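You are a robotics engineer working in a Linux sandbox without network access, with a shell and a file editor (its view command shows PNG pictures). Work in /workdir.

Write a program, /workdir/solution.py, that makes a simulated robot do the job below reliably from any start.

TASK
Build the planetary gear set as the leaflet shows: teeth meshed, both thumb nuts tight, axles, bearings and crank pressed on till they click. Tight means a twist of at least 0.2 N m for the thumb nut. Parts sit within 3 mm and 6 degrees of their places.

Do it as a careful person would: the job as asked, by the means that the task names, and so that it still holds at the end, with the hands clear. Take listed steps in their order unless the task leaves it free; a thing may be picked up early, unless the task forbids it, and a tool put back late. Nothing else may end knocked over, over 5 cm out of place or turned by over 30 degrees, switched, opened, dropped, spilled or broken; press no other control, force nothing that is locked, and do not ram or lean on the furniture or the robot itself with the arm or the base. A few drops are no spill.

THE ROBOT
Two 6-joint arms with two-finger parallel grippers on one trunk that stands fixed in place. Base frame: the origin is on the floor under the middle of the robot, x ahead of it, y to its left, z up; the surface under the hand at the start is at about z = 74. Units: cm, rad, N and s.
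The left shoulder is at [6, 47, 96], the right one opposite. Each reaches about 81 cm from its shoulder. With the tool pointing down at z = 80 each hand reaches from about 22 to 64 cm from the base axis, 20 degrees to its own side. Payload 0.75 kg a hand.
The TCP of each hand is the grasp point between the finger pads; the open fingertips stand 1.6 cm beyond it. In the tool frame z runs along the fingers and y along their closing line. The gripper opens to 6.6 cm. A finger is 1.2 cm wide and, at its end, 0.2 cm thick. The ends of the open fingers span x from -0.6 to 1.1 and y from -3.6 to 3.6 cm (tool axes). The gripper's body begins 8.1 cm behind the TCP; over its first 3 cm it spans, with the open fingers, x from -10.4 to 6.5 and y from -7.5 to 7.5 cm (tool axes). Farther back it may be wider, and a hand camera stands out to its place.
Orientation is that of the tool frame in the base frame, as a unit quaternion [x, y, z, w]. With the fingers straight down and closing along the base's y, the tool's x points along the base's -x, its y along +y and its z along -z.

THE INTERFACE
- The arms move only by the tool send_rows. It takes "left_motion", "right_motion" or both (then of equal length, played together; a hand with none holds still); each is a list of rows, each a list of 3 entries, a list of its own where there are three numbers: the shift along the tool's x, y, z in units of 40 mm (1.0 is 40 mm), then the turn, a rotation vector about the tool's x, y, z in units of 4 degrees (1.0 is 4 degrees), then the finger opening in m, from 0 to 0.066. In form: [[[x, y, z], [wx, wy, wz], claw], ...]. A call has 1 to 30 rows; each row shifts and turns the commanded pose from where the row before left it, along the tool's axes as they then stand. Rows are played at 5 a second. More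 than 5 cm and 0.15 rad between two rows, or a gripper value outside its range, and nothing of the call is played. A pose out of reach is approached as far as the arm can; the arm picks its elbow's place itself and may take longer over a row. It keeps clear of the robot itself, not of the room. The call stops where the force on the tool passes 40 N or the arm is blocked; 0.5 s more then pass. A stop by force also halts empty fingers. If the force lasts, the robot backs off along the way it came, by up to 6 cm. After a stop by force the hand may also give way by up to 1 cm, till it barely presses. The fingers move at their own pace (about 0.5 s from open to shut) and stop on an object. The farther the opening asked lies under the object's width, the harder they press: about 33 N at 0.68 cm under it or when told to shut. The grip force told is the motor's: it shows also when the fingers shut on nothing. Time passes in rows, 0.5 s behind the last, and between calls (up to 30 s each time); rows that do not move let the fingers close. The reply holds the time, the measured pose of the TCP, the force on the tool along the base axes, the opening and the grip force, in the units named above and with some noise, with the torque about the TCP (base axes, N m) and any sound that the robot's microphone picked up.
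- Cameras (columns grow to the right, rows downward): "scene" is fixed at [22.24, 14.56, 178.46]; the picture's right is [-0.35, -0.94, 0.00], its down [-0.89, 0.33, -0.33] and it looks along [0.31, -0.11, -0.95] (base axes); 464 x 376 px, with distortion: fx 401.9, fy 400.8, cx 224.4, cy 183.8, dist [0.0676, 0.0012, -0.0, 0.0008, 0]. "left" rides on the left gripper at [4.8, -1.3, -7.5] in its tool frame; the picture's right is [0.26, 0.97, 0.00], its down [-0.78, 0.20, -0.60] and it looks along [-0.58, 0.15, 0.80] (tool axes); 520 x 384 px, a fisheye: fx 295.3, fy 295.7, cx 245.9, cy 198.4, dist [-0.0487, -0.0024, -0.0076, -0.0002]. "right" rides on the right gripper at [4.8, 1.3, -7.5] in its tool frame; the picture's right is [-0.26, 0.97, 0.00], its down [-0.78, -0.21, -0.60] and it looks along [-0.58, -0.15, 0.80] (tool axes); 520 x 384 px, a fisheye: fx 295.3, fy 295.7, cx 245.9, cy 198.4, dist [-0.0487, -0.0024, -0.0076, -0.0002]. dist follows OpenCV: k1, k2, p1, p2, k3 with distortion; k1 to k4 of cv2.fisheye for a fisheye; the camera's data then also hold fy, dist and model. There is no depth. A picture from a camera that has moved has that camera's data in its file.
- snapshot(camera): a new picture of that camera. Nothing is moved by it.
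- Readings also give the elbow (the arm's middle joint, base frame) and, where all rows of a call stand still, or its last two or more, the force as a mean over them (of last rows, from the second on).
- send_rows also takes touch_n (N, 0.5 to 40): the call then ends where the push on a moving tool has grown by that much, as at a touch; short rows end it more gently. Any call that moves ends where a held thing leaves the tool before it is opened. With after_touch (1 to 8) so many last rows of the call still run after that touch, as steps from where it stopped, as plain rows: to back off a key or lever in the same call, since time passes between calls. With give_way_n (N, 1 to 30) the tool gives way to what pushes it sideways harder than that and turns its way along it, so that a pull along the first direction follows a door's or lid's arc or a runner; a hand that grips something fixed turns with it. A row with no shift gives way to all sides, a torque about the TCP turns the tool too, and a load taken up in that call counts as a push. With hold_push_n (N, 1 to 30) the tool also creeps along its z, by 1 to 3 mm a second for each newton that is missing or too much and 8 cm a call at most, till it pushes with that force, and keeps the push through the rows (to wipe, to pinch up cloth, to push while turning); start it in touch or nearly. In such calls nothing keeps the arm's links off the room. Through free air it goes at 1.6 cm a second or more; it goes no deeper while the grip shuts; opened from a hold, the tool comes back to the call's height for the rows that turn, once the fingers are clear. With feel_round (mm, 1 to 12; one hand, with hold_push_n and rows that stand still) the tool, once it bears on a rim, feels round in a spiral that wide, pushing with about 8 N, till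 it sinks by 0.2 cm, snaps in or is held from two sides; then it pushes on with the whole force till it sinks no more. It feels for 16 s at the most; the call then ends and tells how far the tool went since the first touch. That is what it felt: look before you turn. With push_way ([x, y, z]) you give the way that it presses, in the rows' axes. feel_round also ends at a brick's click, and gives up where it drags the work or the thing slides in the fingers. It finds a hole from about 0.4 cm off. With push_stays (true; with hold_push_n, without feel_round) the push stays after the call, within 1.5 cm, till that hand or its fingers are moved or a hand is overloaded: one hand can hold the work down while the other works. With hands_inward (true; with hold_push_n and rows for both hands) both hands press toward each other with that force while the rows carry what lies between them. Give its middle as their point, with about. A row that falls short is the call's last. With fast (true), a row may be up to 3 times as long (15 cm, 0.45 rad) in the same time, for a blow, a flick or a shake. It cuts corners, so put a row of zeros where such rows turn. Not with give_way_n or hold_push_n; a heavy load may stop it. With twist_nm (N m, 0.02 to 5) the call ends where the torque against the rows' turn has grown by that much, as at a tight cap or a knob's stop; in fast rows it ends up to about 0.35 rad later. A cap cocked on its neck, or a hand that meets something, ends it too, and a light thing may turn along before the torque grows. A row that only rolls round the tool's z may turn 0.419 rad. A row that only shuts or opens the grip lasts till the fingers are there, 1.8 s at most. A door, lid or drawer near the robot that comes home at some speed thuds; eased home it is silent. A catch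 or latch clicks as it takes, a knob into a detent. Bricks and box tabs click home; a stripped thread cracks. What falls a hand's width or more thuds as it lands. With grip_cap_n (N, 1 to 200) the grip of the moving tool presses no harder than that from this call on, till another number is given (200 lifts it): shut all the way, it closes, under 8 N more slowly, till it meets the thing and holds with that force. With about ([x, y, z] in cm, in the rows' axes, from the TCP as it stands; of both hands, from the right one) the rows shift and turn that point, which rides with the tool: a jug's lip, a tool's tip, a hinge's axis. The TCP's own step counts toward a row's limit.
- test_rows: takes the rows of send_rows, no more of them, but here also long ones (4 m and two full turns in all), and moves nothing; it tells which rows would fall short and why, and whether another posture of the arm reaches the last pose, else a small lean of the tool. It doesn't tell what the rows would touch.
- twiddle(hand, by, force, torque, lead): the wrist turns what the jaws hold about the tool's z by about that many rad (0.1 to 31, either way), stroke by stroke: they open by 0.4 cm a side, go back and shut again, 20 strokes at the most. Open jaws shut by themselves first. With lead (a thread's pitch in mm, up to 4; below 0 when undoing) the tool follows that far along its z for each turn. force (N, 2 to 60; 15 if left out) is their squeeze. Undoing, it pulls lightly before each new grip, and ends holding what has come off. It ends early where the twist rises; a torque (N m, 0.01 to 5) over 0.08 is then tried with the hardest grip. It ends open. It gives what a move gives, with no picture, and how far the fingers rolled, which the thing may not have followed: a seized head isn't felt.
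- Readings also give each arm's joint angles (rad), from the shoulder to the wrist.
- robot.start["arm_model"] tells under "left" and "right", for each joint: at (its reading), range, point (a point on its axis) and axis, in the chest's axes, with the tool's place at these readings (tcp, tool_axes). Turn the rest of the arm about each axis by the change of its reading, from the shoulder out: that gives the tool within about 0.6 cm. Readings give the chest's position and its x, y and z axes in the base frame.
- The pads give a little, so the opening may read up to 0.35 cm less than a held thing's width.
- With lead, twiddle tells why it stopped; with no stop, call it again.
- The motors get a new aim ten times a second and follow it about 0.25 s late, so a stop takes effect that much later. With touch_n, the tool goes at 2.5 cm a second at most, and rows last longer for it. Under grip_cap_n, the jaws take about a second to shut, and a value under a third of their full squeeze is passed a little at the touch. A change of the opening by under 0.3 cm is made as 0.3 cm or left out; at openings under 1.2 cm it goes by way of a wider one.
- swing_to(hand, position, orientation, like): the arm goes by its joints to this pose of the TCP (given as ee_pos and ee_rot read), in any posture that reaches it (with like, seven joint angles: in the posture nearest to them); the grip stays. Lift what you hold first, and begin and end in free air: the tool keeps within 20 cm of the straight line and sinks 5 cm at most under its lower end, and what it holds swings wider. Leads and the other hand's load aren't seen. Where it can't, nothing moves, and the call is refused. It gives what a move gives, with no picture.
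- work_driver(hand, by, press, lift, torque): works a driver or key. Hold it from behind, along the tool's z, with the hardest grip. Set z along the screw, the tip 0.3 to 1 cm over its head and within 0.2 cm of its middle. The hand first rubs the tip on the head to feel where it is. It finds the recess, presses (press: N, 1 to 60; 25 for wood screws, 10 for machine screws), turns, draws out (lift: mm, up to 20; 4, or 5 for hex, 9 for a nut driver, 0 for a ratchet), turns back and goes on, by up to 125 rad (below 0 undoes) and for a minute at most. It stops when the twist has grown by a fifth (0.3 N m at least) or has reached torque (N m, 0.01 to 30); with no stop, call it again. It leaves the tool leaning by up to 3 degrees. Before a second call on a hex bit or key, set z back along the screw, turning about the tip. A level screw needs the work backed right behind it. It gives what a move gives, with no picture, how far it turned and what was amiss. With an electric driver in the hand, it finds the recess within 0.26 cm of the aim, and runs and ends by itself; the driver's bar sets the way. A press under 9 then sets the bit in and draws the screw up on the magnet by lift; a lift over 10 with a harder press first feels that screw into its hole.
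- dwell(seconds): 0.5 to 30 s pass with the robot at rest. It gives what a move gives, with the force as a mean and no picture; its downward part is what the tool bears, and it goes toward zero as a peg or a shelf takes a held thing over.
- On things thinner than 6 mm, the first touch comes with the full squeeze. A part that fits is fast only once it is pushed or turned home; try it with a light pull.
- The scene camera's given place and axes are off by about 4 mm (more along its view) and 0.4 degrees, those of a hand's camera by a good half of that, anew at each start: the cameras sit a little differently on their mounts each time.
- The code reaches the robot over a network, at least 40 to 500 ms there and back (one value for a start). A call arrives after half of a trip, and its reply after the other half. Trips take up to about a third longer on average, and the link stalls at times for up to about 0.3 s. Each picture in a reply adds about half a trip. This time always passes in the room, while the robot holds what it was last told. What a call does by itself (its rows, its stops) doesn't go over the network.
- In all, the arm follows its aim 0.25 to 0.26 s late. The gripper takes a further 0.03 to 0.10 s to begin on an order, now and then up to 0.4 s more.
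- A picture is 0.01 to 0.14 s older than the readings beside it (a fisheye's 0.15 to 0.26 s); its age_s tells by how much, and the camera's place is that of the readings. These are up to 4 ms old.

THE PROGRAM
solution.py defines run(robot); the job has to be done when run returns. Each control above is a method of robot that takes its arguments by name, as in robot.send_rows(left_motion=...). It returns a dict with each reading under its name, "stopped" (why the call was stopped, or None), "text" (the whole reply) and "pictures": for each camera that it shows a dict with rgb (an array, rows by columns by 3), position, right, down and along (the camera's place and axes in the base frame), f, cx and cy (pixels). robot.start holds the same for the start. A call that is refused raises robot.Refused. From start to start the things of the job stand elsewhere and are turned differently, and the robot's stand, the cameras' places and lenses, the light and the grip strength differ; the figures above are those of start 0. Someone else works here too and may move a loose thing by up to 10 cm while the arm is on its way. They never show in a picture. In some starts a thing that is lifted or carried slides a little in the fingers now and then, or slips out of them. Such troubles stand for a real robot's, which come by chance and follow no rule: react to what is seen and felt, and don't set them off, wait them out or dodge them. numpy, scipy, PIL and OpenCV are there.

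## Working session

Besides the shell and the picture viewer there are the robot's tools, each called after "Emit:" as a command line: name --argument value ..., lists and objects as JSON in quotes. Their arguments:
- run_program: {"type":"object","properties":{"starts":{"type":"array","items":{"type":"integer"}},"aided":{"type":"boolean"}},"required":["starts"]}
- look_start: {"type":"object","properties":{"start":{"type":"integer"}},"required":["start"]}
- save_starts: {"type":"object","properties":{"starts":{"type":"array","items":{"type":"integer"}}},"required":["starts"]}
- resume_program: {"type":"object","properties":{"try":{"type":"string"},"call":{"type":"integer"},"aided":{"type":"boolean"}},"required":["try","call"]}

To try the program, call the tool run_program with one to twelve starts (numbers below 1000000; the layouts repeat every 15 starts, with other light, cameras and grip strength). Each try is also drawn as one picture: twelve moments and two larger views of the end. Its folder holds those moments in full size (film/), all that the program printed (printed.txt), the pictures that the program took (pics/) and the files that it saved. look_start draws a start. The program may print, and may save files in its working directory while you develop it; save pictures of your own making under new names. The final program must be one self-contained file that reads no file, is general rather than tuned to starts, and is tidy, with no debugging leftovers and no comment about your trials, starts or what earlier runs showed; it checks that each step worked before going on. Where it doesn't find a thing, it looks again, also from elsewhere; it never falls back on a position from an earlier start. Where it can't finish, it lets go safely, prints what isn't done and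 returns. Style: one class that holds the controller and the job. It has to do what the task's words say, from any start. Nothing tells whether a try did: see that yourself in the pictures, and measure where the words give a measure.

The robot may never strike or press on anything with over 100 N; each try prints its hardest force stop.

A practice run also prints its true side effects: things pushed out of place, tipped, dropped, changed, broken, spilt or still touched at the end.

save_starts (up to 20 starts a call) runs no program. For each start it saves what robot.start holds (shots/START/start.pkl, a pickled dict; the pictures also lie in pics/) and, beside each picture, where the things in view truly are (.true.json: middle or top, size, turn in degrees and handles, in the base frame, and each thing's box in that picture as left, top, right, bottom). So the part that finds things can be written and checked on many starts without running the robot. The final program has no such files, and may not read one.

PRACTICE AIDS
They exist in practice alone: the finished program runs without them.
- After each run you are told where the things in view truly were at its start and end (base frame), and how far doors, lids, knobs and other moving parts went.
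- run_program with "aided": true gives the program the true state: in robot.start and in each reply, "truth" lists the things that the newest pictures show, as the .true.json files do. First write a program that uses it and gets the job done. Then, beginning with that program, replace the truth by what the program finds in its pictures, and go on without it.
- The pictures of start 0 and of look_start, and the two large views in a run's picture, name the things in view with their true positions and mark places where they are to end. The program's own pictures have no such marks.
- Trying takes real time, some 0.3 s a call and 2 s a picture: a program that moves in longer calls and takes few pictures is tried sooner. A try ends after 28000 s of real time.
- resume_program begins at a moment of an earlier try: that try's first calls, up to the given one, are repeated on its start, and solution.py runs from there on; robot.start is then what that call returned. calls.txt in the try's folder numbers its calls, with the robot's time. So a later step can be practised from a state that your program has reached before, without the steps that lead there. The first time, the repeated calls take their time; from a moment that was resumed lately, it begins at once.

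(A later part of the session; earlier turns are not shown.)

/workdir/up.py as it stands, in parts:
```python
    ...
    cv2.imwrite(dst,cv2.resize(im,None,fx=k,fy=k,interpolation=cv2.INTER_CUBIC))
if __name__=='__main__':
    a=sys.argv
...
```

View /workdir/v/b.png

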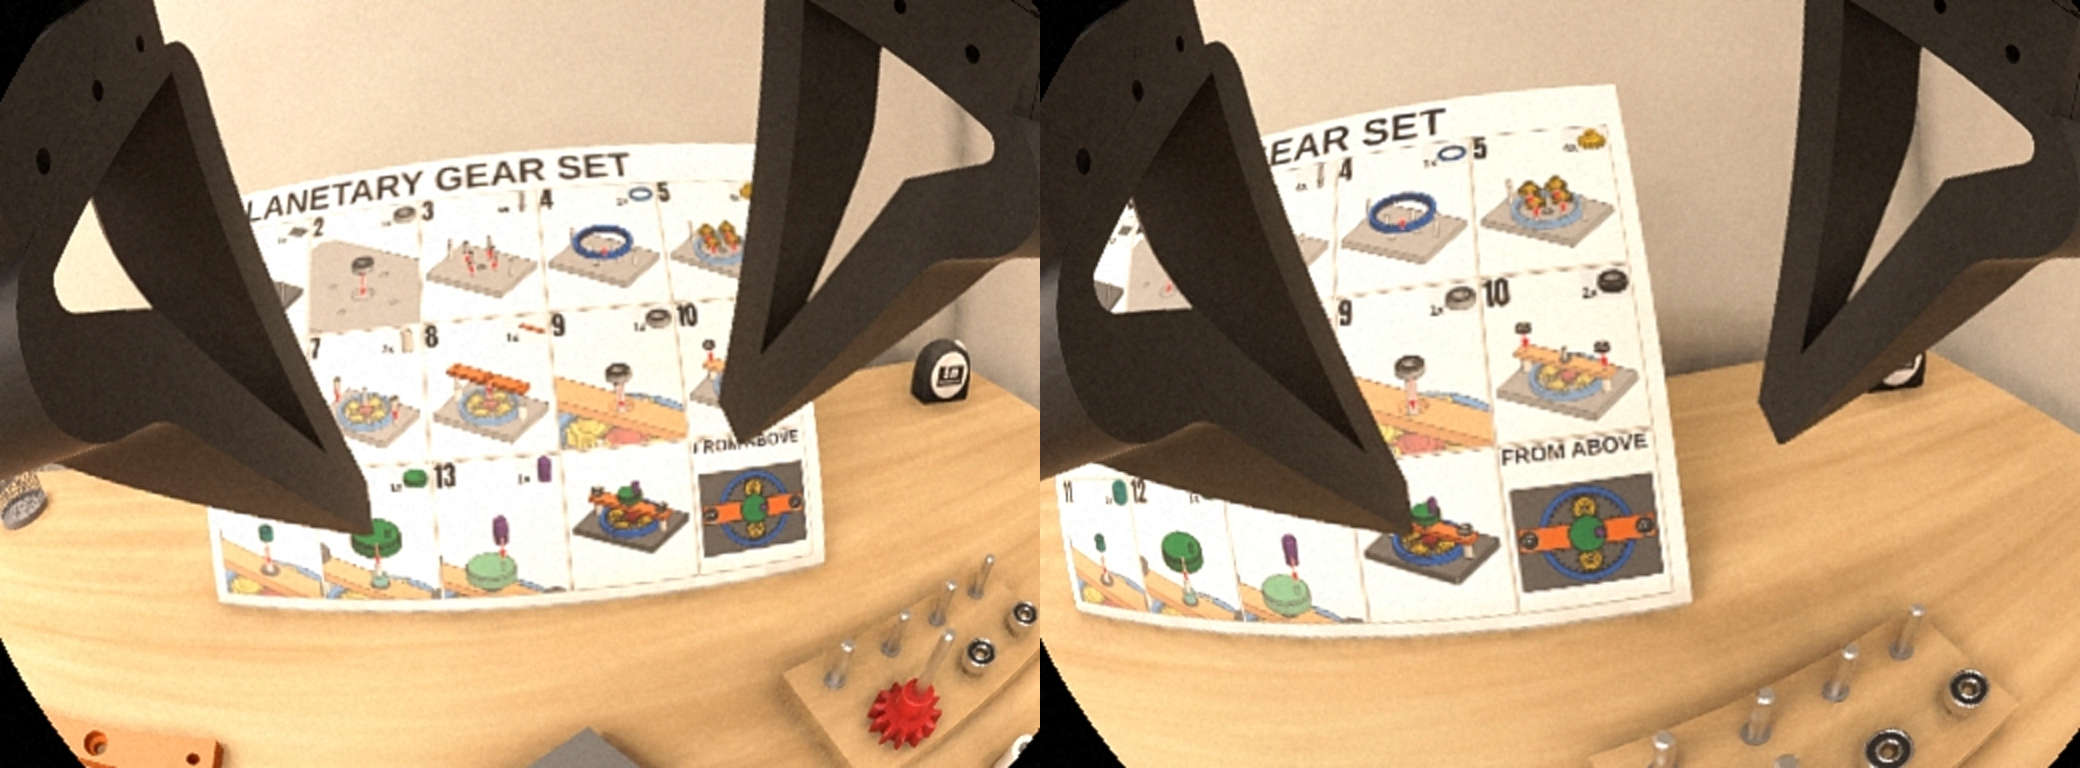

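```bash
cd /workdir
cat > dev.py <<'E'
import numpy as np, pickle, time
from scipy.spatial.transform import Rotation as Rot
np.set_printoptions(precision=2,suppress=True,linewidth=200)
DOWN=np.array([[-1,0,0],[0,1,0],[0,0,-1.]])
def rz(a): return Rot.from_euler('z',a,degrees=True).as_matrix()
def ori(yaw,tilt=0,roll=0):
    return rz(yaw)@Rot.from_euler('y',-tilt,degrees=True).as_matrix()@rz(roll)@DOWN
SH={'left':np.array([6,47,96.]),'right':np.array([6,-47,96.])}
def bearing(h,p): return np.degrees(np.arctan2(p[1]-SH[h][1],p[0]-SH[h][0]))
class Dev:
    def __init__(s,robot):
        s.r=robot; s.log=[]; s.last=robot.start
        s.cmd={h:s.pose(h) for h in SH}; s.claw={h:s.last[h+'_gripper_width']/100 for h in SH}
    def pose(s,h): return np.array(s.last[h+'_ee_pos']),Rot.from_quat(s.last[h+'_ee_rot']).as_matrix()
    def rec(s,name,r):
        s.last=r; s.log.append((name,r,{h:(c[0].copy(),c[1].copy()) for h,c in s.cmd.items()})); return r
    def show(s,h,tag=''):
        p,R=s.pose(h); c,C=s.cmd[h]; r=s.last
        print(tag,'t',r['t'],'p',p,'err',p-c,'rerr',np.degrees(Rot.from_matrix(R@C.T).as_rotvec()),'F',r[h+'_force'],'w',r[h+'_gripper_width'],r[h+'_grip_force'],r['stopped'] or '')
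    def rows(s,h,p,R,claw,step=3.5,turn=0.12,n=1):
        p0,R0=s.cmd[h]; p=np.array(p,float); rv=Rot.from_matrix(R0.T@R).as_rotvec()
        n=max(n,int(np.ceil(max(np.linalg.norm(p-p0)/step,np.linalg.norm(rv)/turn))))
        out=[]; Rk=R0
        for k in range(n):
            out.append([(Rk.T@(p-p0)/n/4).tolist(),(np.degrees(rv)/n/4).tolist(),float(claw)])
            Rk=Rk@Rot.from_rotvec(rv/n).as_matrix()
        return out
    def move(s,h,p=None,R=None,claw=None,step=3.5,n=1,still=0,**kw):
        p=s.cmd[h][0] if p is None else np.array(p,float); R=s.cmd[h][1] if R is None else R
        if claw is not None: s.claw[h]=claw/100
        rows=s.rows(h,p,R,s.claw[h],step=step,n=n)+[[[0,0,0],[0,0,0],s.claw[h]]]*still
        s.cmd[h]=(p,R)
        for i in range(0,len(rows),30):
            r=s.rec('move',s.r.send_rows(**{h+'_motion':rows[i:i+30]},**kw))
            if r['stopped']:
                s.cmd[h]=s.pose(h); break
        return r
    def snap(s,c,tag=''):
        r=s.r.snapshot(camera=c); s.log.append(('snap:'+c+':'+tag,r,s.last)); return r['pictures'][c]
    def save(s): pickle.dump(s.log,open('log.pkl','wb'))
E
cat > solution.py <<'E'
import sys; sys.path.insert(0,'/workdir')
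from dev import *
def run(robot):
    d=Dev(robot); h='right'
    d.move('left',[35,35,105])
    d.move(h,[48,-22,92],ori(25)); d.show(h,'at')
    for i in range(3): d.move(h); d.show(h,'zero')
    for ax in range(3):
        for sg in (1,-1):
            out=[]
            for i in range(8):
                p=d.cmd[h][0].copy(); p[ax]+=0.1*sg; d.move(h,p); out.append(d.pose(h)[0][ax])
            print('axis',ax,sg,np.array(out)); d.show(h)
    for w in (6.6,4,2,0):
        d.move(h,claw=w,still=3); d.show(h,'claw'); d.snap(h,'claw')
    d.move(h,claw=6.6,still=3)
    for p,tilt in [([60,-10,84],30),([57,-9,80],25),([62,-28,85],15),([66,-33,82],25),([55,-28,81],5),([52,-40,79],0),([53,-48,79],0),([47,-42,79],0),([46,-28,79],0)]:
        q=d.cmd[h][0].copy(); q[2]=90; d.move(h,q)
        R=ori(bearing(h,p),tilt)
        d.move(h,[p[0],p[1],90],R); d.move(h,np.array(p)+[0,0,1.5],still=2); d.show(h,'view'); d.snap(h,'view')
    d.move(h,[46,-28,98])
    for p,tilt,yaw in [([72,-22,92],60,10),([70,-10,92],60,20),([70,-2,95],70,25),([72,-22,100],60,10),([70,-10,100],60,20)]:
        d.move(h,p,ori(yaw,tilt),still=2); d.show(h,'leaf'); d.snap(h,'leaf')
    d.move(h,[40,-35,100],ori(0))
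    h='left'
    for p,tilt in [([45,24,81],0),([53,13,81],10),([65,17,81],30)]:
        q=d.cmd[h][0].copy(); q[2]=90; d.move(h,q)
        R=ori(bearing(h,p),tilt)
        d.move(h,[p[0],p[1],90],R); d.move(h,np.array(p),still=2); d.show(h,'view'); d.snap(h,'view')
    d.save()
E
```

```text
(no output)
```

Emit:
run_program --starts '[0]' --aided true

```text
start 0: the program ran to its end; ended at 138 s after 122 calls; force stops 1, the hardest at 40 N; side effects: none; picture: runs/004_start0/film.png
truly, at the start (base frame, cm): gear set base middle [58.7, -8.9, 77.9], turned -60.0 degrees; planet gear middle [44.9, 14.8, 75.3], turned -82.0 degrees; planet gear middle [43.2, 23.9, 75.3], turned -72.0 degrees; planet gear middle [60.1, 24.6, 75.3], turned -102.0 degrees; planet gear middle [54.9, 37.5, 75.3], turned -48.0 degrees; ring gear middle [56.4, 13.2, 74.7], turned -96.0 degrees; sun gear middle [64.1, -28.7, 78.5], turned -84.0 degrees; bridge bar middle [67.9, 15.6, 74.5], turned -85.0 degrees; spacer sleeve middle [54.2, -23.7, 75.7], turned -95.0 degrees; spacer sleeve middle [57.1, -32.4, 75.7], turned -118.0 degrees; shaft collar middle [52.6, -39.9, 74.5], turned -119.0 degrees; planet axle middle [68.5, -26.7, 76.3], turned -84.0 degrees; planet axle middle [68.9, -30.9, 76.3], turned -84.0 degrees; planet axle middle [69.3, -35.1, 76.3], turned -84.0 degrees; planet axle middle [69.8, -39.2, 76.3], turned -84.0 degrees; ball bearing middle [64.7, -34.6, 76.5], turned -84.0 degrees
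truly, at the end (base frame, cm): gear set base middle [58.7, -8.9, 77.9], turned -60.0 degrees; planet gear middle [44.9, 14.8, 75.3], turned -82.0 degrees; planet gear middle [43.2, 23.9, 75.3], turned -72.0 degrees; planet gear middle [60.1, 24.6, 75.3], turned -102.0 degrees; planet gear middle [54.9, 37.5, 75.3], turned -48.0 degrees; ring gear middle [56.4, 13.2, 74.7], turned -96.0 degrees; sun gear middle [64.1, -28.7, 78.5], turned -84.0 degrees; bridge bar middle [67.9, 15.6, 74.5], turned -85.0 degrees; spacer sleeve middle [54.2, -23.7, 75.7], turned -95.0 degrees; spacer sleeve middle [57.1, -32.4, 75.7], turned -118.0 degrees; shaft collar middle [52.6, -39.9, 74.5], turned -119.0 degrees; planet axle middle [68.5, -26.7, 76.3], turned -84.0 degrees; planet axle middle [68.9, -30.9, 76.3], turned -84.0 degrees; planet axle middle [69.3, -35.1, 76.3], turned -84.0 degrees; planet axle middle [69.8, -39.2, 76.3], turned -84.0 degrees; ball bearing middle [64.7, -34.6, 76.5], turned -84.0 degrees
] rerr [-0.43  0.37  0.29] F [2.9, 1.6, 0.0] w 6.59 0.0 
claw t 56.3 p [ 48.05 -21.92  91.73] err [ 0.05  0.08 -0.27] rerr [-0.43  0.37  0.29] F [2.1, 0.9, -0.9] w 4.0 0.0 
claw t 58.4 p [ 48.11 -21.91  91.63] err [ 0.11  0.09 -0.37] rerr [-0.39  0.15  0.29] F [3.5, 2.3, 0.3] w 2.0 0.1 
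claw t 60.4 p [ 48.1  -21.93  91.62] err [ 0.1   0.07 -0.38] rerr [-0.39  0.15  0.29] F [3.9, 2.2, 0.4] w 0.0 25.7 
view t 66.9 p [60.24 -9.99 86.04] err [0.24 0.01 0.54] rerr [-0.08 -0.37 -0.02] F [1.7, 0.7, 1.4] w 6.59 0.0 
view t 71.0 p [57.12 -8.81 82.01] err [0.12 0.19 0.51] rerr [-0.17 -0.52  0.38] F [0.7, 1.2, 2.0] w 6.59 0.0 
view t 76.1 p [ 62.22 -28.02  87.06] err [ 0.22 -0.02  0.56] rerr [ 0.03 -0.25 -0.17] F [0.4, 0.3, 1.5] w 6.59 0.1 
view t 80.2 p [ 66.21 -33.02  84.15] err [ 0.21 -0.02  0.65] rerr [ 0.15 -0.34  0.18] F [1.3, 0.3, 1.7] w 6.59 0.1 
view t 85.0 p [ 55.28 -27.83  82.99] err [0.28 0.17 0.49] rerr [ 0.08 -0.47  0.14] F [1.8, 0.5, 1.6] w 6.59 0.0 
view t 89.9 p [ 52.36 -39.98  81.03] err [0.36 0.02 0.53] rerr [ 0.17 -0.79 -0.16] F [0.5, 0.6, 2.2] w 6.59 0.1 
view t 94.7 p [ 53.35 -48.02  81.04] err [ 0.35 -0.02  0.54] rerr [ 0.22 -0.8   0.19] F [-0.2, 0.3, 2.1] w 6.59 0.1 
view t 99.5 p [ 47.48 -42.02  80.99] err [ 0.48 -0.02  0.49] rerr [ 0.15 -0.57 -0.3 ] F [0.1, -0.3, 1.8] w 6.59 0.1 
view t 104.8 p [ 46.34 -27.81  80.98] err [0.34 0.19 0.48] rerr [ 0.13 -0.56  0.13] F [-0.2, 0.1, 0.8] w 6.59 0.0 
leaf t 109.8 p [ 71.79 -21.8   91.86] err [-0.21  0.2  -0.14] rerr [-0.65  0.38  0.24] F [-4.6, -2.4, 2.2] w 6.59 0.1 
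leaf t 112.0 p [69.89 -9.97 91.88] err [-0.11  0.03 -0.12] rerr [-0.43  0.23  0.25] F [-5.5, -5.0, 0.3] w 6.59 0.0 
leaf t 114.1 p [69.95 -1.8  94.74] err [-0.05  0.2  -0.26] rerr [-0.84  0.25  0.25] F [-3.9, -4.7, 1.3] w 6.59 0.0 
leaf t 115.9 p [69.84 -9.63 82.65] err [0. 0. 0.] rerr [0. 0. 0.] F [-3.3, -1.7, 0.6] w 6.59 0.0 stopped in row 4 (right hand): the force on the tool passed its limit at 40 N (the readings are from after the stop); the commanded pose is now the measured one
leaf t 118.3 p [69.68 -9.52 98.65] err [-0.32  0.48 -1.35] rerr [-0.47  1.    0.32] F [0.2, -0.2, -1.9] w 6.59 0.1 
view t 127.0 p [45.13 23.67 81.55] err [ 0.13 -0.33  0.55] rerr [-0.86 -0.12  0.51] F [0.3, -0.4, 1.0] w 6.59 0.1 
view t 132.0 p [53.12 12.68 81.75] err [ 0.12 -0.32  0.75] rerr [-0.77  0.01  0.41] F [1.6, 0.1, 1.9] w 6.59 0.0 
view t 137.1 p [64.96 16.71 81.16] err [-0.04 -0.29  0.16] rerr [-0.9   0.17 -0.  ] F [0.4, -0.7, 0.5] w 6.59 0.1
```

```bash
cd /workdir && head -17 runs/004_start0/printed.txt | cut -c1-170; cat > mont.py <<'E'
import cv2,glob,numpy as np,sys
def mont(ims,cols,k=1,out='/workdir/v/b.png',labels=None):
    ims=[cv2.resize(i,None,fx=k,fy=k,interpolation=cv2.INTER_CUBIC) if k!=1 else i.copy() for i in ims]
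    H=max(i.shape[0] for i in ims);W=max(i.shape[1] for i in ims)
    ims=[cv2.copyMakeBorder(i,0,H-i.shape[0],0,W-i.shape[1],0) for i in ims]
    if labels:
        for i,l in zip(ims,labels): cv2.putText(i,str(l),(3,14),0,0.5,(0,0,0),3); cv2.putText(i,str(l),(3,14),0,0.5,(0,255,255),1)
    while len(ims)%cols: ims.append(ims[0]*0)
    cv2.imwrite(out,np.vstack([np.hstack(ims[r:r+cols]) for r in range(0,len(ims),cols)]))
if __name__=='__main__':
    run,cols,k=sys.argv[1],int(sys.argv[2]),float(sys.argv[3])
    fs=sorted(glob.glob(f'/workdir/runs/{run}*/pics/*.png'))
    fs=[f for f in fs if '/000_' not in f]
    idx=eval('list(range(len(fs)))['+sys.argv[4]+']') if ':' in sys.argv[4] else [int(x) for x in sys.argv[4].split(',')]
    box=[int(x) for x in sys.argv[5:9]] if len(sys.argv)>5 else None
    ims=[cv2.imread(fs[i]) for i in idx]
    if box: ims=[i[box[1]:box[3],box[0]:box[2]] for i in ims]
    ims=[cv2.rotate(i,cv2.ROTATE_180) if 'scene' not in fs[j] else i for i,j in zip(ims,idx)]
    mont(ims,cols,k,labels=[f'{i}:'+fs[i].split('/')[-1][:-4] for i in idx]); print(len(fs))
E
python3 mont.py 004 4 1 0:16
```

```text
at t 4.4 p [ 47.69 -22.22  92.07] err [-0.31 -0.22  0.07] rerr [-0.55  0.35 -0.29] F [-3.0, -1.7, -0.3] w 6.59 0.1 
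zero t 5.3 p [ 47.77 -22.15  92.07] err [-0.23 -0.15  0.07] rerr [-0.41  0.26 -0.29] F [-4.7, -1.1, -0.3] w 6.59 0.1 
zero t 6.3 p [ 47.79 -22.14  92.08] err [-0.21 -0.14  0.08] rerr [-0.41  0.26 -0.29] F [-3.3, -2.5, -0.6] w 6.59 0.1 
zero t 7.3 p [ 47.8  -22.13  92.09] err [-0.2  -0.13  0.09] rerr [-0.39  0.15 -0.29] F [-4.1, -2.8, 0.0] w 6.59 0.0 
axis 0 1 [47.9  48.06 48.09 48.19 48.26 48.43 48.53 48.62]
 t 14.8 p [ 48.62 -21.93  92.06] err [-0.18  0.07  0.06] rerr [-0.34 -0.07 -0.18] F [-4.6, -2.1, -1.0] w 6.59 0.0 
axis 0 -1 [48.62 48.63 48.61 48.59 48.48 48.45 48.26 48.23]
 t 22.2 p [ 48.23 -22.13  91.29] err [ 0.23 -0.13 -0.71] rerr [-0.73  0.66 -0.04] F [5.6, 3.3, 0.8] w 6.59 0.0 
axis 1 1 [-22.13 -21.99 -21.96 -21.89 -21.82 -21.7  -21.61 -21.47]
 t 29.9 p [ 48.06 -21.47  91.7 ] err [ 0.06 -0.27 -0.3 ] rerr [-0.41  0.26  0.29] F [-3.9, -2.4, -2.1] w 6.59 0.1 
axis 1 -1 [-21.46 -21.46 -21.46 -21.46 -21.51 -21.63 -21.73 -21.85]
 t 37.4 p [ 48.   -21.85  91.38] err [ 0.    0.15 -0.62] rerr [-0.71  0.55  0.29] F [3.4, 2.5, 0.7] w 6.59 0.1 
axis 2 1 [91.38 91.39 91.41 91.42 91.45 91.48 91.51 91.6 ]
 t 44.9 p [ 47.81 -22.05  91.6 ] err [-0.19 -0.05 -1.2 ] rerr [-0.97  1.19  0.29] F [-0.4, 0.6, -2.0] w 6.59 0.0 
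axis 2 -1 [91.66 91.69 91.71 91.73 91.72 91.72 91.75 91.75]
 t 52.6 p [ 48.07 -21.89  91.75] err [ 0.07  0.11 -0.25] rerr [-0.43  0.37  0.29] F [3.0, 2.6, 0.1] w 6.59 0.0 
claw t 54.2 p [ 48.06 -21.9   91.74] err [ 0.06  0.1  -0.26] rerr [-0.43  0.37  0.29] F [2.9, 1.6, 0.0] w 6.59 0.0 
21
```

View /workdir/v/b.png

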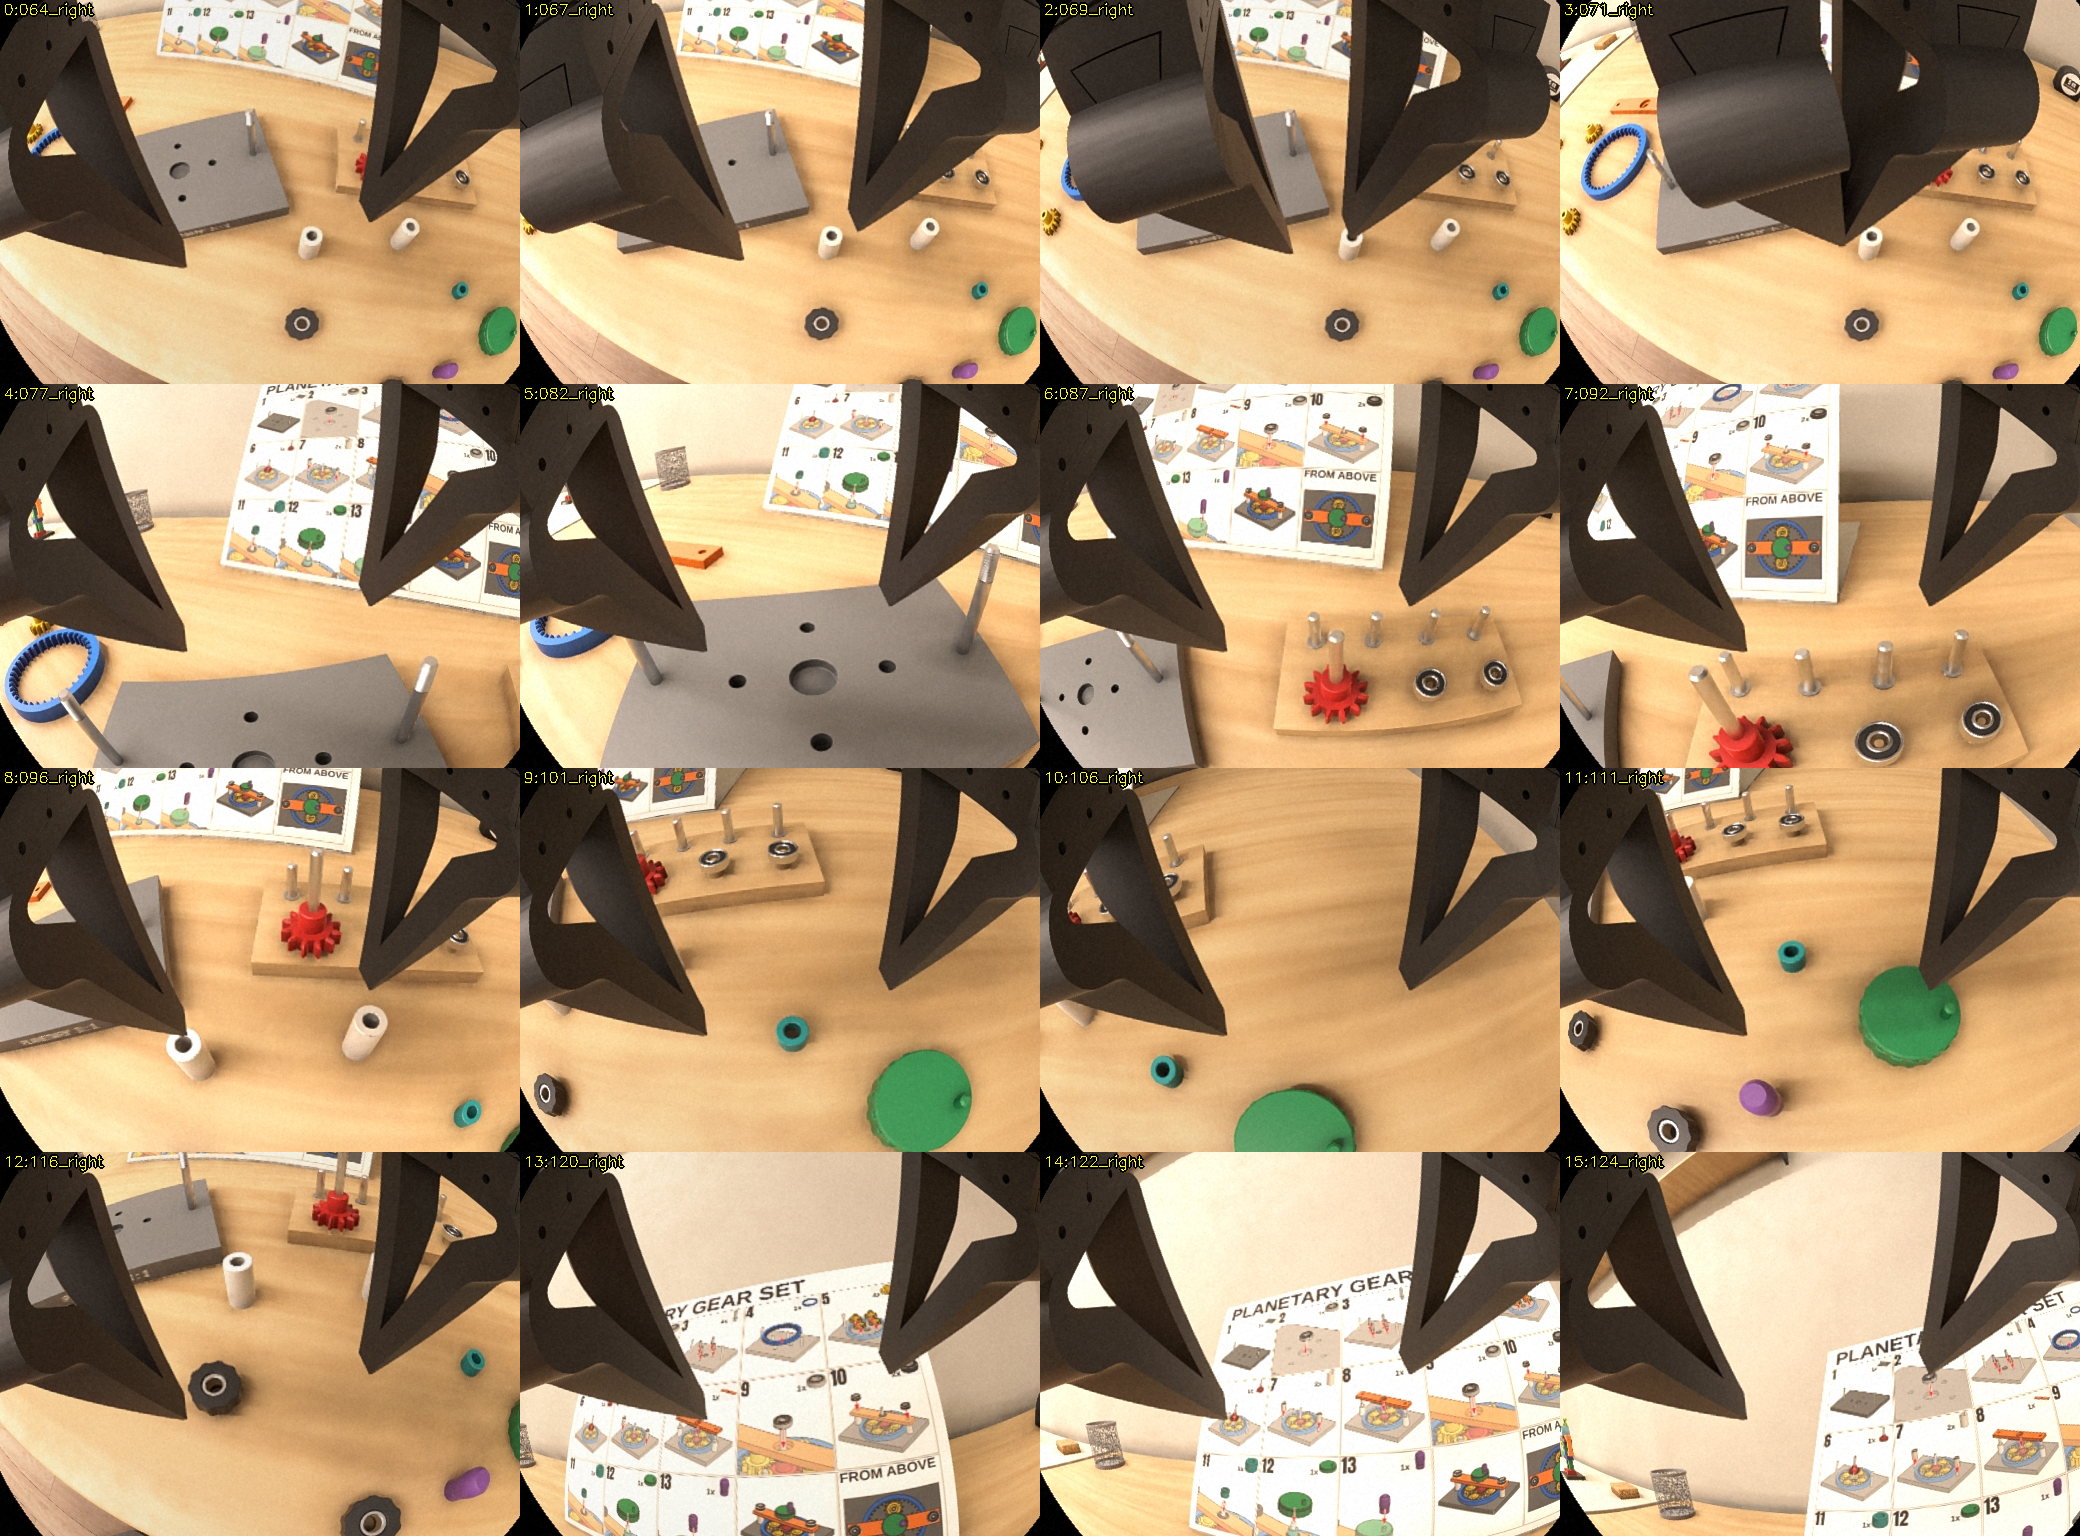

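```bash
cd /workdir && cat > crop.py <<'E'
import cv2,glob,sys,numpy as np
from mont import mont
# usage: crop.py run cols k  file:x0,y0,x1,y1 (coordinates in the picture turned by 180 deg)
run,cols,k=sys.argv[1],int(sys.argv[2]),float(sys.argv[3]); ims=[];lab=[]
for a in sys.argv[4:]:
    n,b=(a.split(':')+[''])[:2]
    f=sorted(glob.glob(f'/workdir/runs/{run}*/pics/{n}*.png'))[0]; im=cv2.imread(f)
    if 'scene' not in f: im=cv2.rotate(im,cv2.ROTATE_180)
    if b: x0,y0,x1,y1=map(int,b.split(',')); im=im[y0:y1,x0:x1]
    ims.append(im); lab.append(a)
mont(ims,cols,k,labels=lab)
E
ls runs/004_start0/pics/*.png | tail -6; python3 crop.py 004 3 3 082:270,130,500,330 087:220,200,450,384 092:100,220,330,384 096:200,60,430,260 101:130,10,360,210 111:170,160,400,360
```

```text
runs/004_start0/pics/124_right.png
runs/004_start0/pics/127_right.png
runs/004_start0/pics/129_right.png
runs/004_start0/pics/135_left.png
runs/004_start0/pics/140_left.png
runs/004_start0/pics/144_left.png
```

View /workdir/v/b.png

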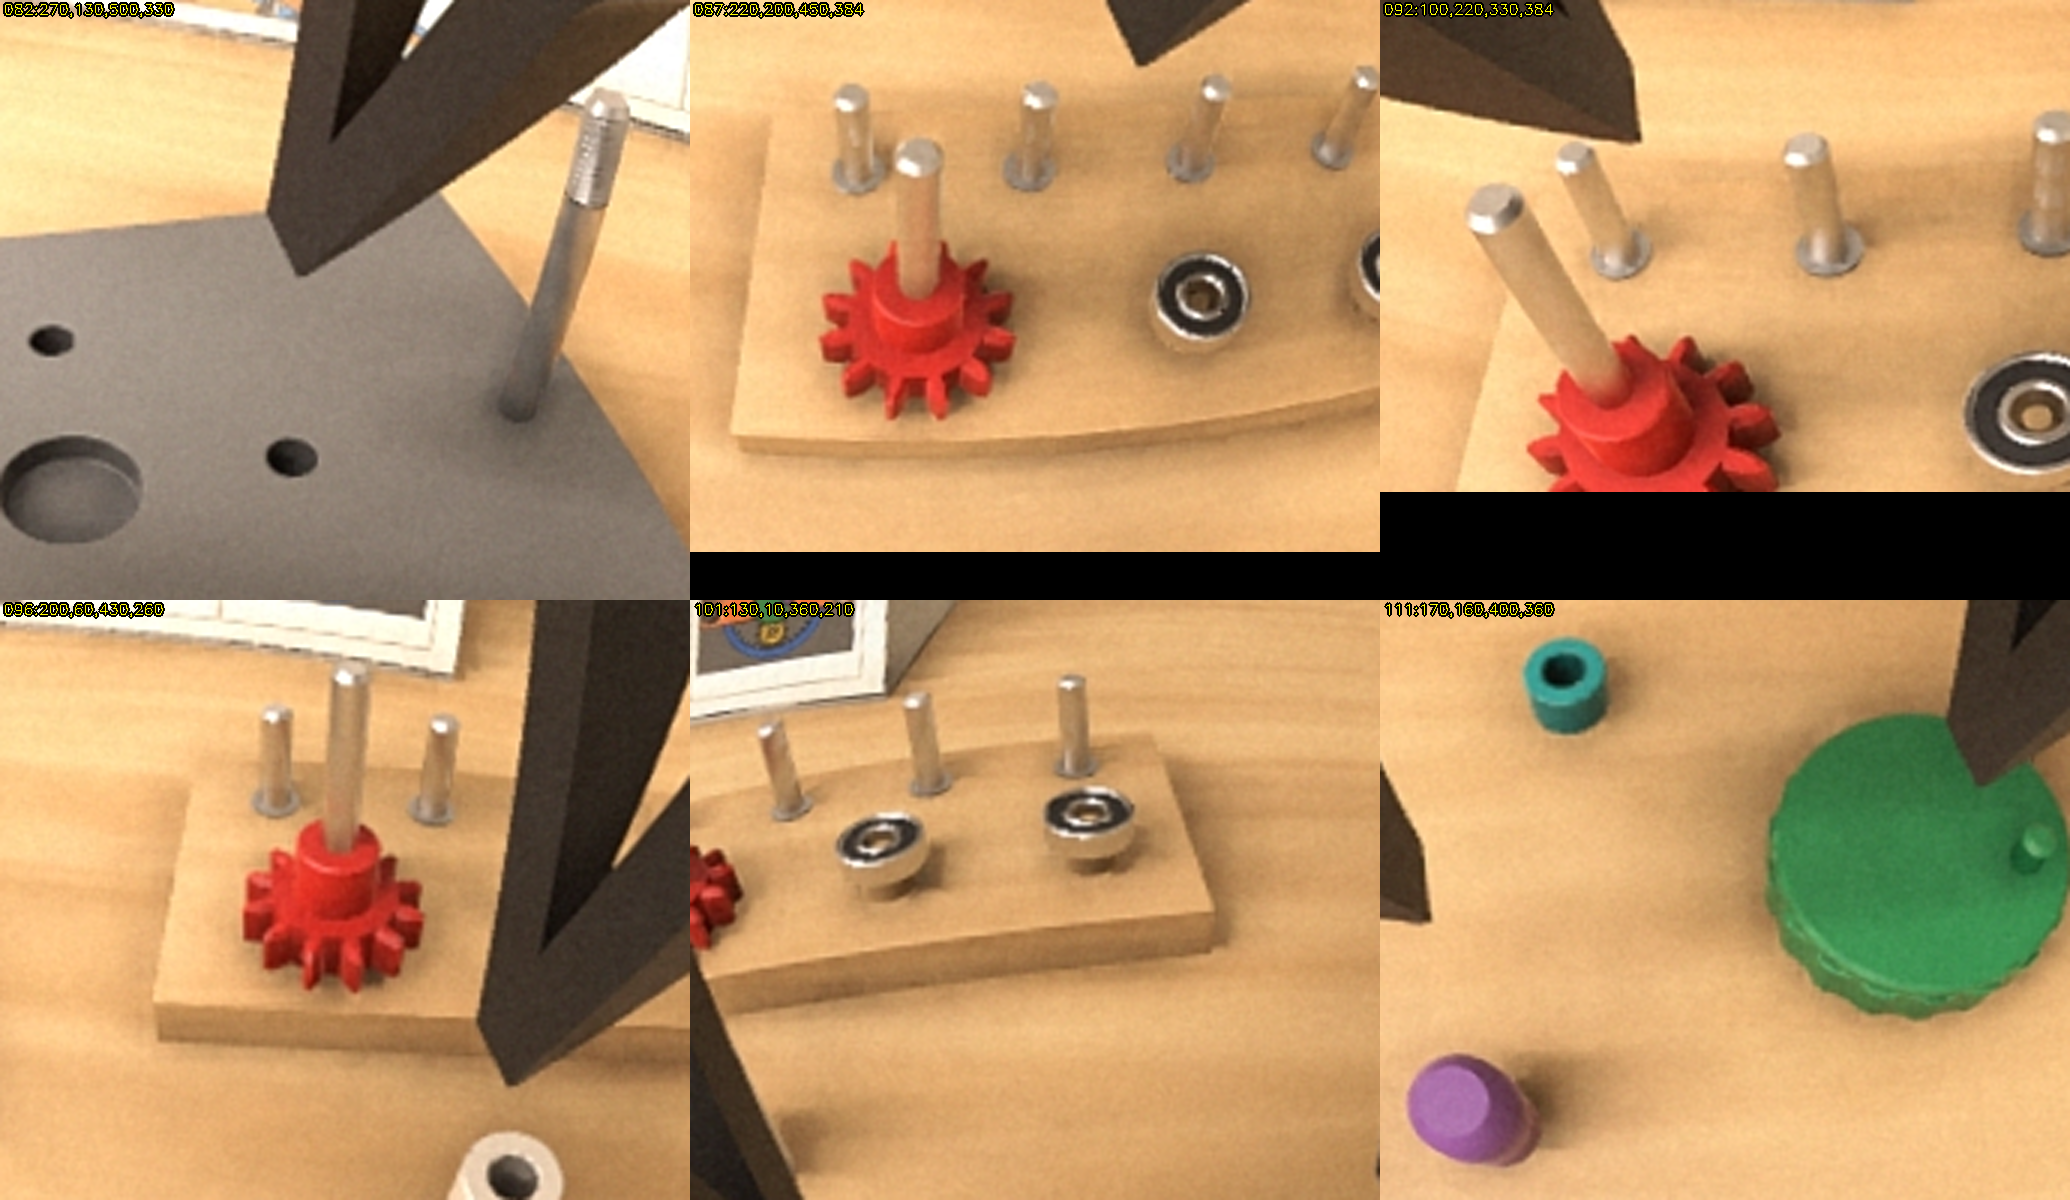

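```bash
cd /workdir && python3 crop.py 004 3 2 135:170,100,520,384 140:100,80,450,384 144:100,100,450,384 120:30,120,380,384 122:150,120,500,384 092:120,20,400,230
```

```text
(no output)
```

View /workdir/v/b.png

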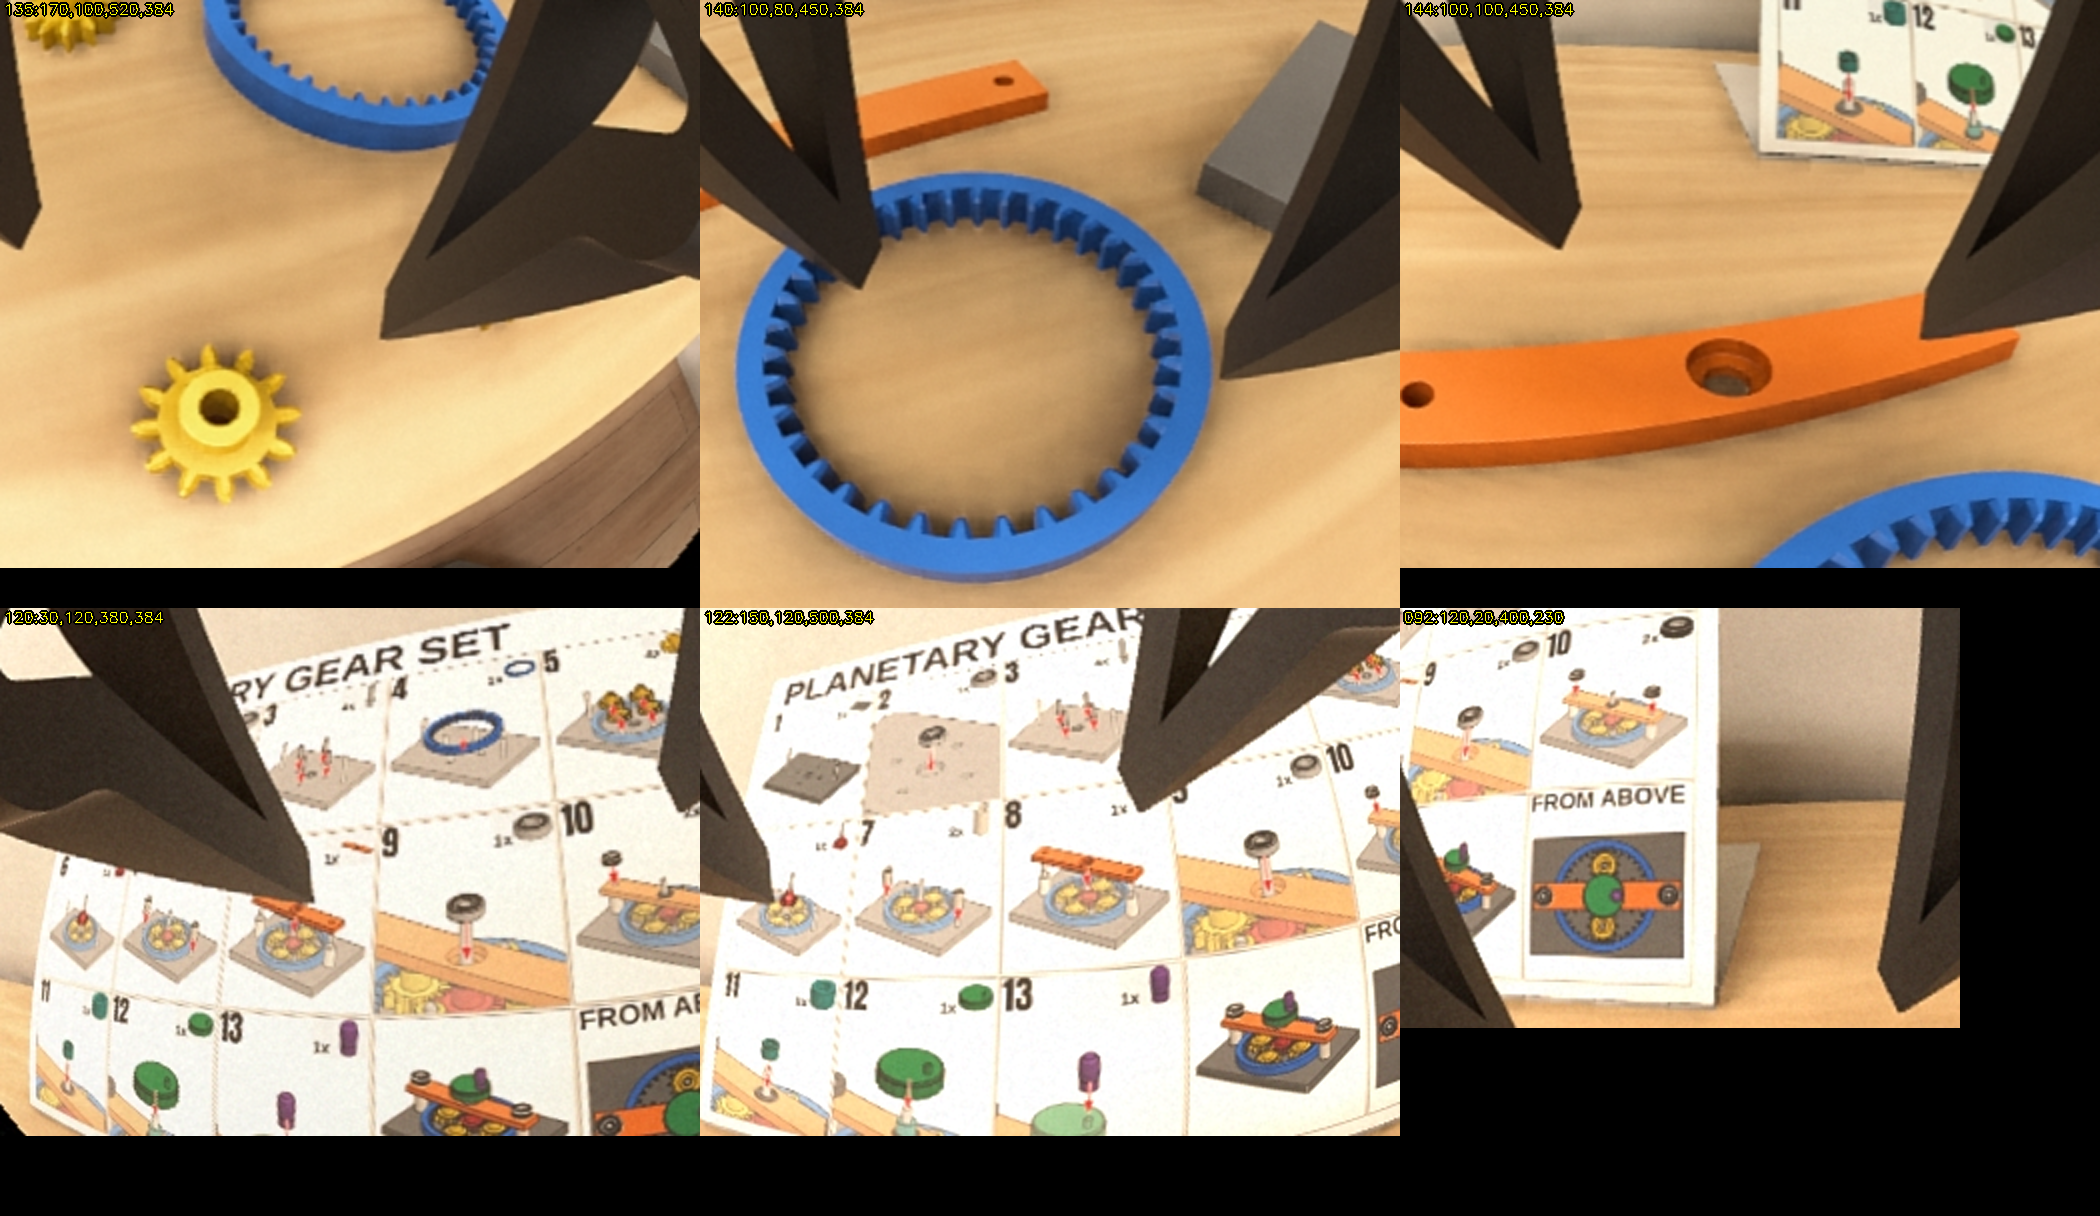

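```bash
cd /workdir && cat > solution.py <<'E'
import sys; sys.path.insert(0,'/workdir')
from dev import *
def run(robot):
    d=Dev(robot); h='right'
    print([round(p['rgb'].mean(),1) for p in robot.start['pictures'].values()])
    b=[t for t in robot.start['truth'] if t['name']=='gear set base'][0]
    d.move('left',[35,35,105])
    print([round(d.snap(c)['rgb'].mean(),1) for c in ('scene','left','right')])
    c=np.array(b['centre']); a=np.radians(b['yaw']); u=np.array([np.cos(a),np.sin(a),0])
    p=c+8*u; p[2]=79
    R=ori(bearing(h,p),35)
    d.move(h,p+[0,0,12],R); d.snap(h)
    d.move(h,p+[0,0,0.0],R,step=2); d.show(h); d.snap(h)
    d.move(h,claw=0,still=3); d.show(h,'grip'); d.snap(h)
    q=p+[-10,0,0]; 
    for k in range(1,5):
        d.move(h,p+(q-p)*k/4,R,step=1); d.show(h,'drag')
    d.snap(h); print([t for t in d.snap('scene') and d.log[-1][1]['truth'] if t['name']=='gear set base'])
    for k in range(1,3):
        d.move(h,q+[0,0,k*1.0],R,step=1,still=3); d.show(h,'lift')
    d.snap(h)
    d.move(h,q,R,step=1)
    d.move(h,claw=6.6,still=2)
    d.move(h,q+[0,0,15],R)
    print([round(d.snap(c)['rgb'].mean(),1) for c in ('scene','left','right')])
    d.save()
E
```

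```text
(no output)
```

Emit:
run_program --starts '[5]' --aided true

```text
start 5: the program ran to its end; ended at 22 s after 25 calls; force stops 0; side effects: none; picture: runs/005_start5/film.png
truly, at the start (base frame, cm): gear set base middle [57.0, -7.3, 77.9], turned -86.0 degrees; planet gear middle [48.6, 26.4, 75.3], turned -91.0 degrees; planet gear middle [46.9, 35.1, 75.3], turned -102.0 degrees; planet gear middle [59.2, 24.9, 75.3], turned -96.0 degrees; planet gear middle [60.8, 33.6, 75.3], turned -53.0 degrees; ring gear middle [52.0, 12.2, 74.7], turned -97.0 degrees; sun gear middle [62.9, -34.4, 78.5], turned -75.0 degrees; bridge bar middle [65.1, 15.4, 74.5], turned -88.0 degrees; spacer sleeve middle [45.7, -15.0, 75.7], turned -90.0 degrees; spacer sleeve middle [57.4, -24.8, 75.7], turned -111.0 degrees; shaft collar middle [48.1, -37.0, 74.5], turned -64.0 degrees; planet axle middle [66.9, -31.8, 76.3], turned -75.0 degrees; planet axle middle [68.0, -35.8, 76.3], turned -75.0 degrees; planet axle middle [69.1, -39.9, 76.3], turned -75.0 degrees; planet axle middle [70.2, -44.0, 76.3], turned -75.0 degrees; ball bearing middle [64.4, -40.2, 76.5], turned -75.0 degrees
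truly, at the end (base frame, cm): gear set base middle [51.0, -8.2, 77.9], turned -105.0 degrees; planet gear middle [48.6, 26.4, 75.3], turned -91.0 degrees; planet gear middle [46.9, 35.1, 75.3], turned -102.0 degrees; planet gear middle [59.2, 24.9, 75.3], turned -96.0 degrees; planet gear middle [60.8, 33.6, 75.3], turned -53.0 degrees; ring gear middle [52.0, 12.2, 74.7], turned -97.0 degrees; sun gear middle [62.9, -34.4, 78.5], turned -75.0 degrees; bridge bar middle [65.1, 15.4, 74.5], turned -88.0 degrees; spacer sleeve middle [40.8, -14.0, 75.7], turned -83.0 degrees; spacer sleeve middle [57.4, -24.8, 75.7], turned -111.0 degrees; shaft collar middle [48.1, -37.0, 74.5], turned -64.0 degrees; planet axle middle [66.9, -31.8, 76.3], turned -75.0 degrees; planet axle middle [68.0, -35.8, 76.3], turned -75.0 degrees; planet axle middle [69.1, -39.9, 76.3], turned -75.0 degrees; planet axle middle [70.2, -44.0, 76.3], turned -75.0 degrees; ball bearing middle [64.4, -40.2, 76.5], turned -75.0 degrees
[np.float64(0.5), np.float64(0.3), np.float64(0.5)]
[np.float64(0.5), np.float64(0.5), np.float64(0.3)]
 t 7.3 p [ 57.74 -15.08  79.54] err [0.18 0.2  0.54] rerr [-0.11  0.13 -0.1 ] F [-0.6, -0.5, 1.3] w 6.6 0.0 
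grip t 9.2 p [ 57.44 -14.64  79.32] err [-0.12  0.64  0.32] rerr [-0.43 -0.03  1.01] F [-5.8, -2.3, 4.7] w 0.75 32.9 
drag t 10.5 p [ 55.98 -15.44  79.18] err [ 0.92 -0.16  0.18] rerr [-0.36 -0.95  0.45] F [8.5, 4.6, 2.2] w 0.79 32.7 
drag t 11.7 p [ 53.84 -16.12  79.03] err [ 1.28 -0.84  0.03] rerr [-0.92 -1.    0.29] F [9.0, 2.6, -0.1] w 0.79 32.3 
drag t 13.0 p [ 51.51 -16.54  78.79] err [ 1.45 -1.26 -0.21] rerr [-0.77 -0.36 -0.74] F [6.8, 1.5, 1.7] w 0.78 33.3 
drag t 14.2 p [ 48.65 -16.63  78.5 ] err [ 1.09 -1.35 -0.5 ] rerr [-0.5   0.58 -2.06] F [5.9, 0.3, 0.0] w 0.75 33.1 
[{'name': 'gear set base', 'centre': [51.3, -8.9, 77.9], 'size': [19.6, 14.4, 7.8], 'yaw': -101.0, 'tilt': 0, 'foot_top_z': [74.0, 81.8]}]
lift t 15.8 p [ 47.7  -16.15  78.51] err [ 0.14 -0.87 -1.49] rerr [-1.5   1.28 -0.68] F [3.2, 0.8, -5.4] w 0.7 33.5 
lift t 17.2 p [ 47.46 -15.82  79.49] err [-0.1  -0.54 -1.51] rerr [-1.55  1.23 -0.09] F [3.3, 3.1, -5.1] w 0.7 33.2 
[np.float64(0.5), np.float64(0.5), np.float64(0.3)]
```

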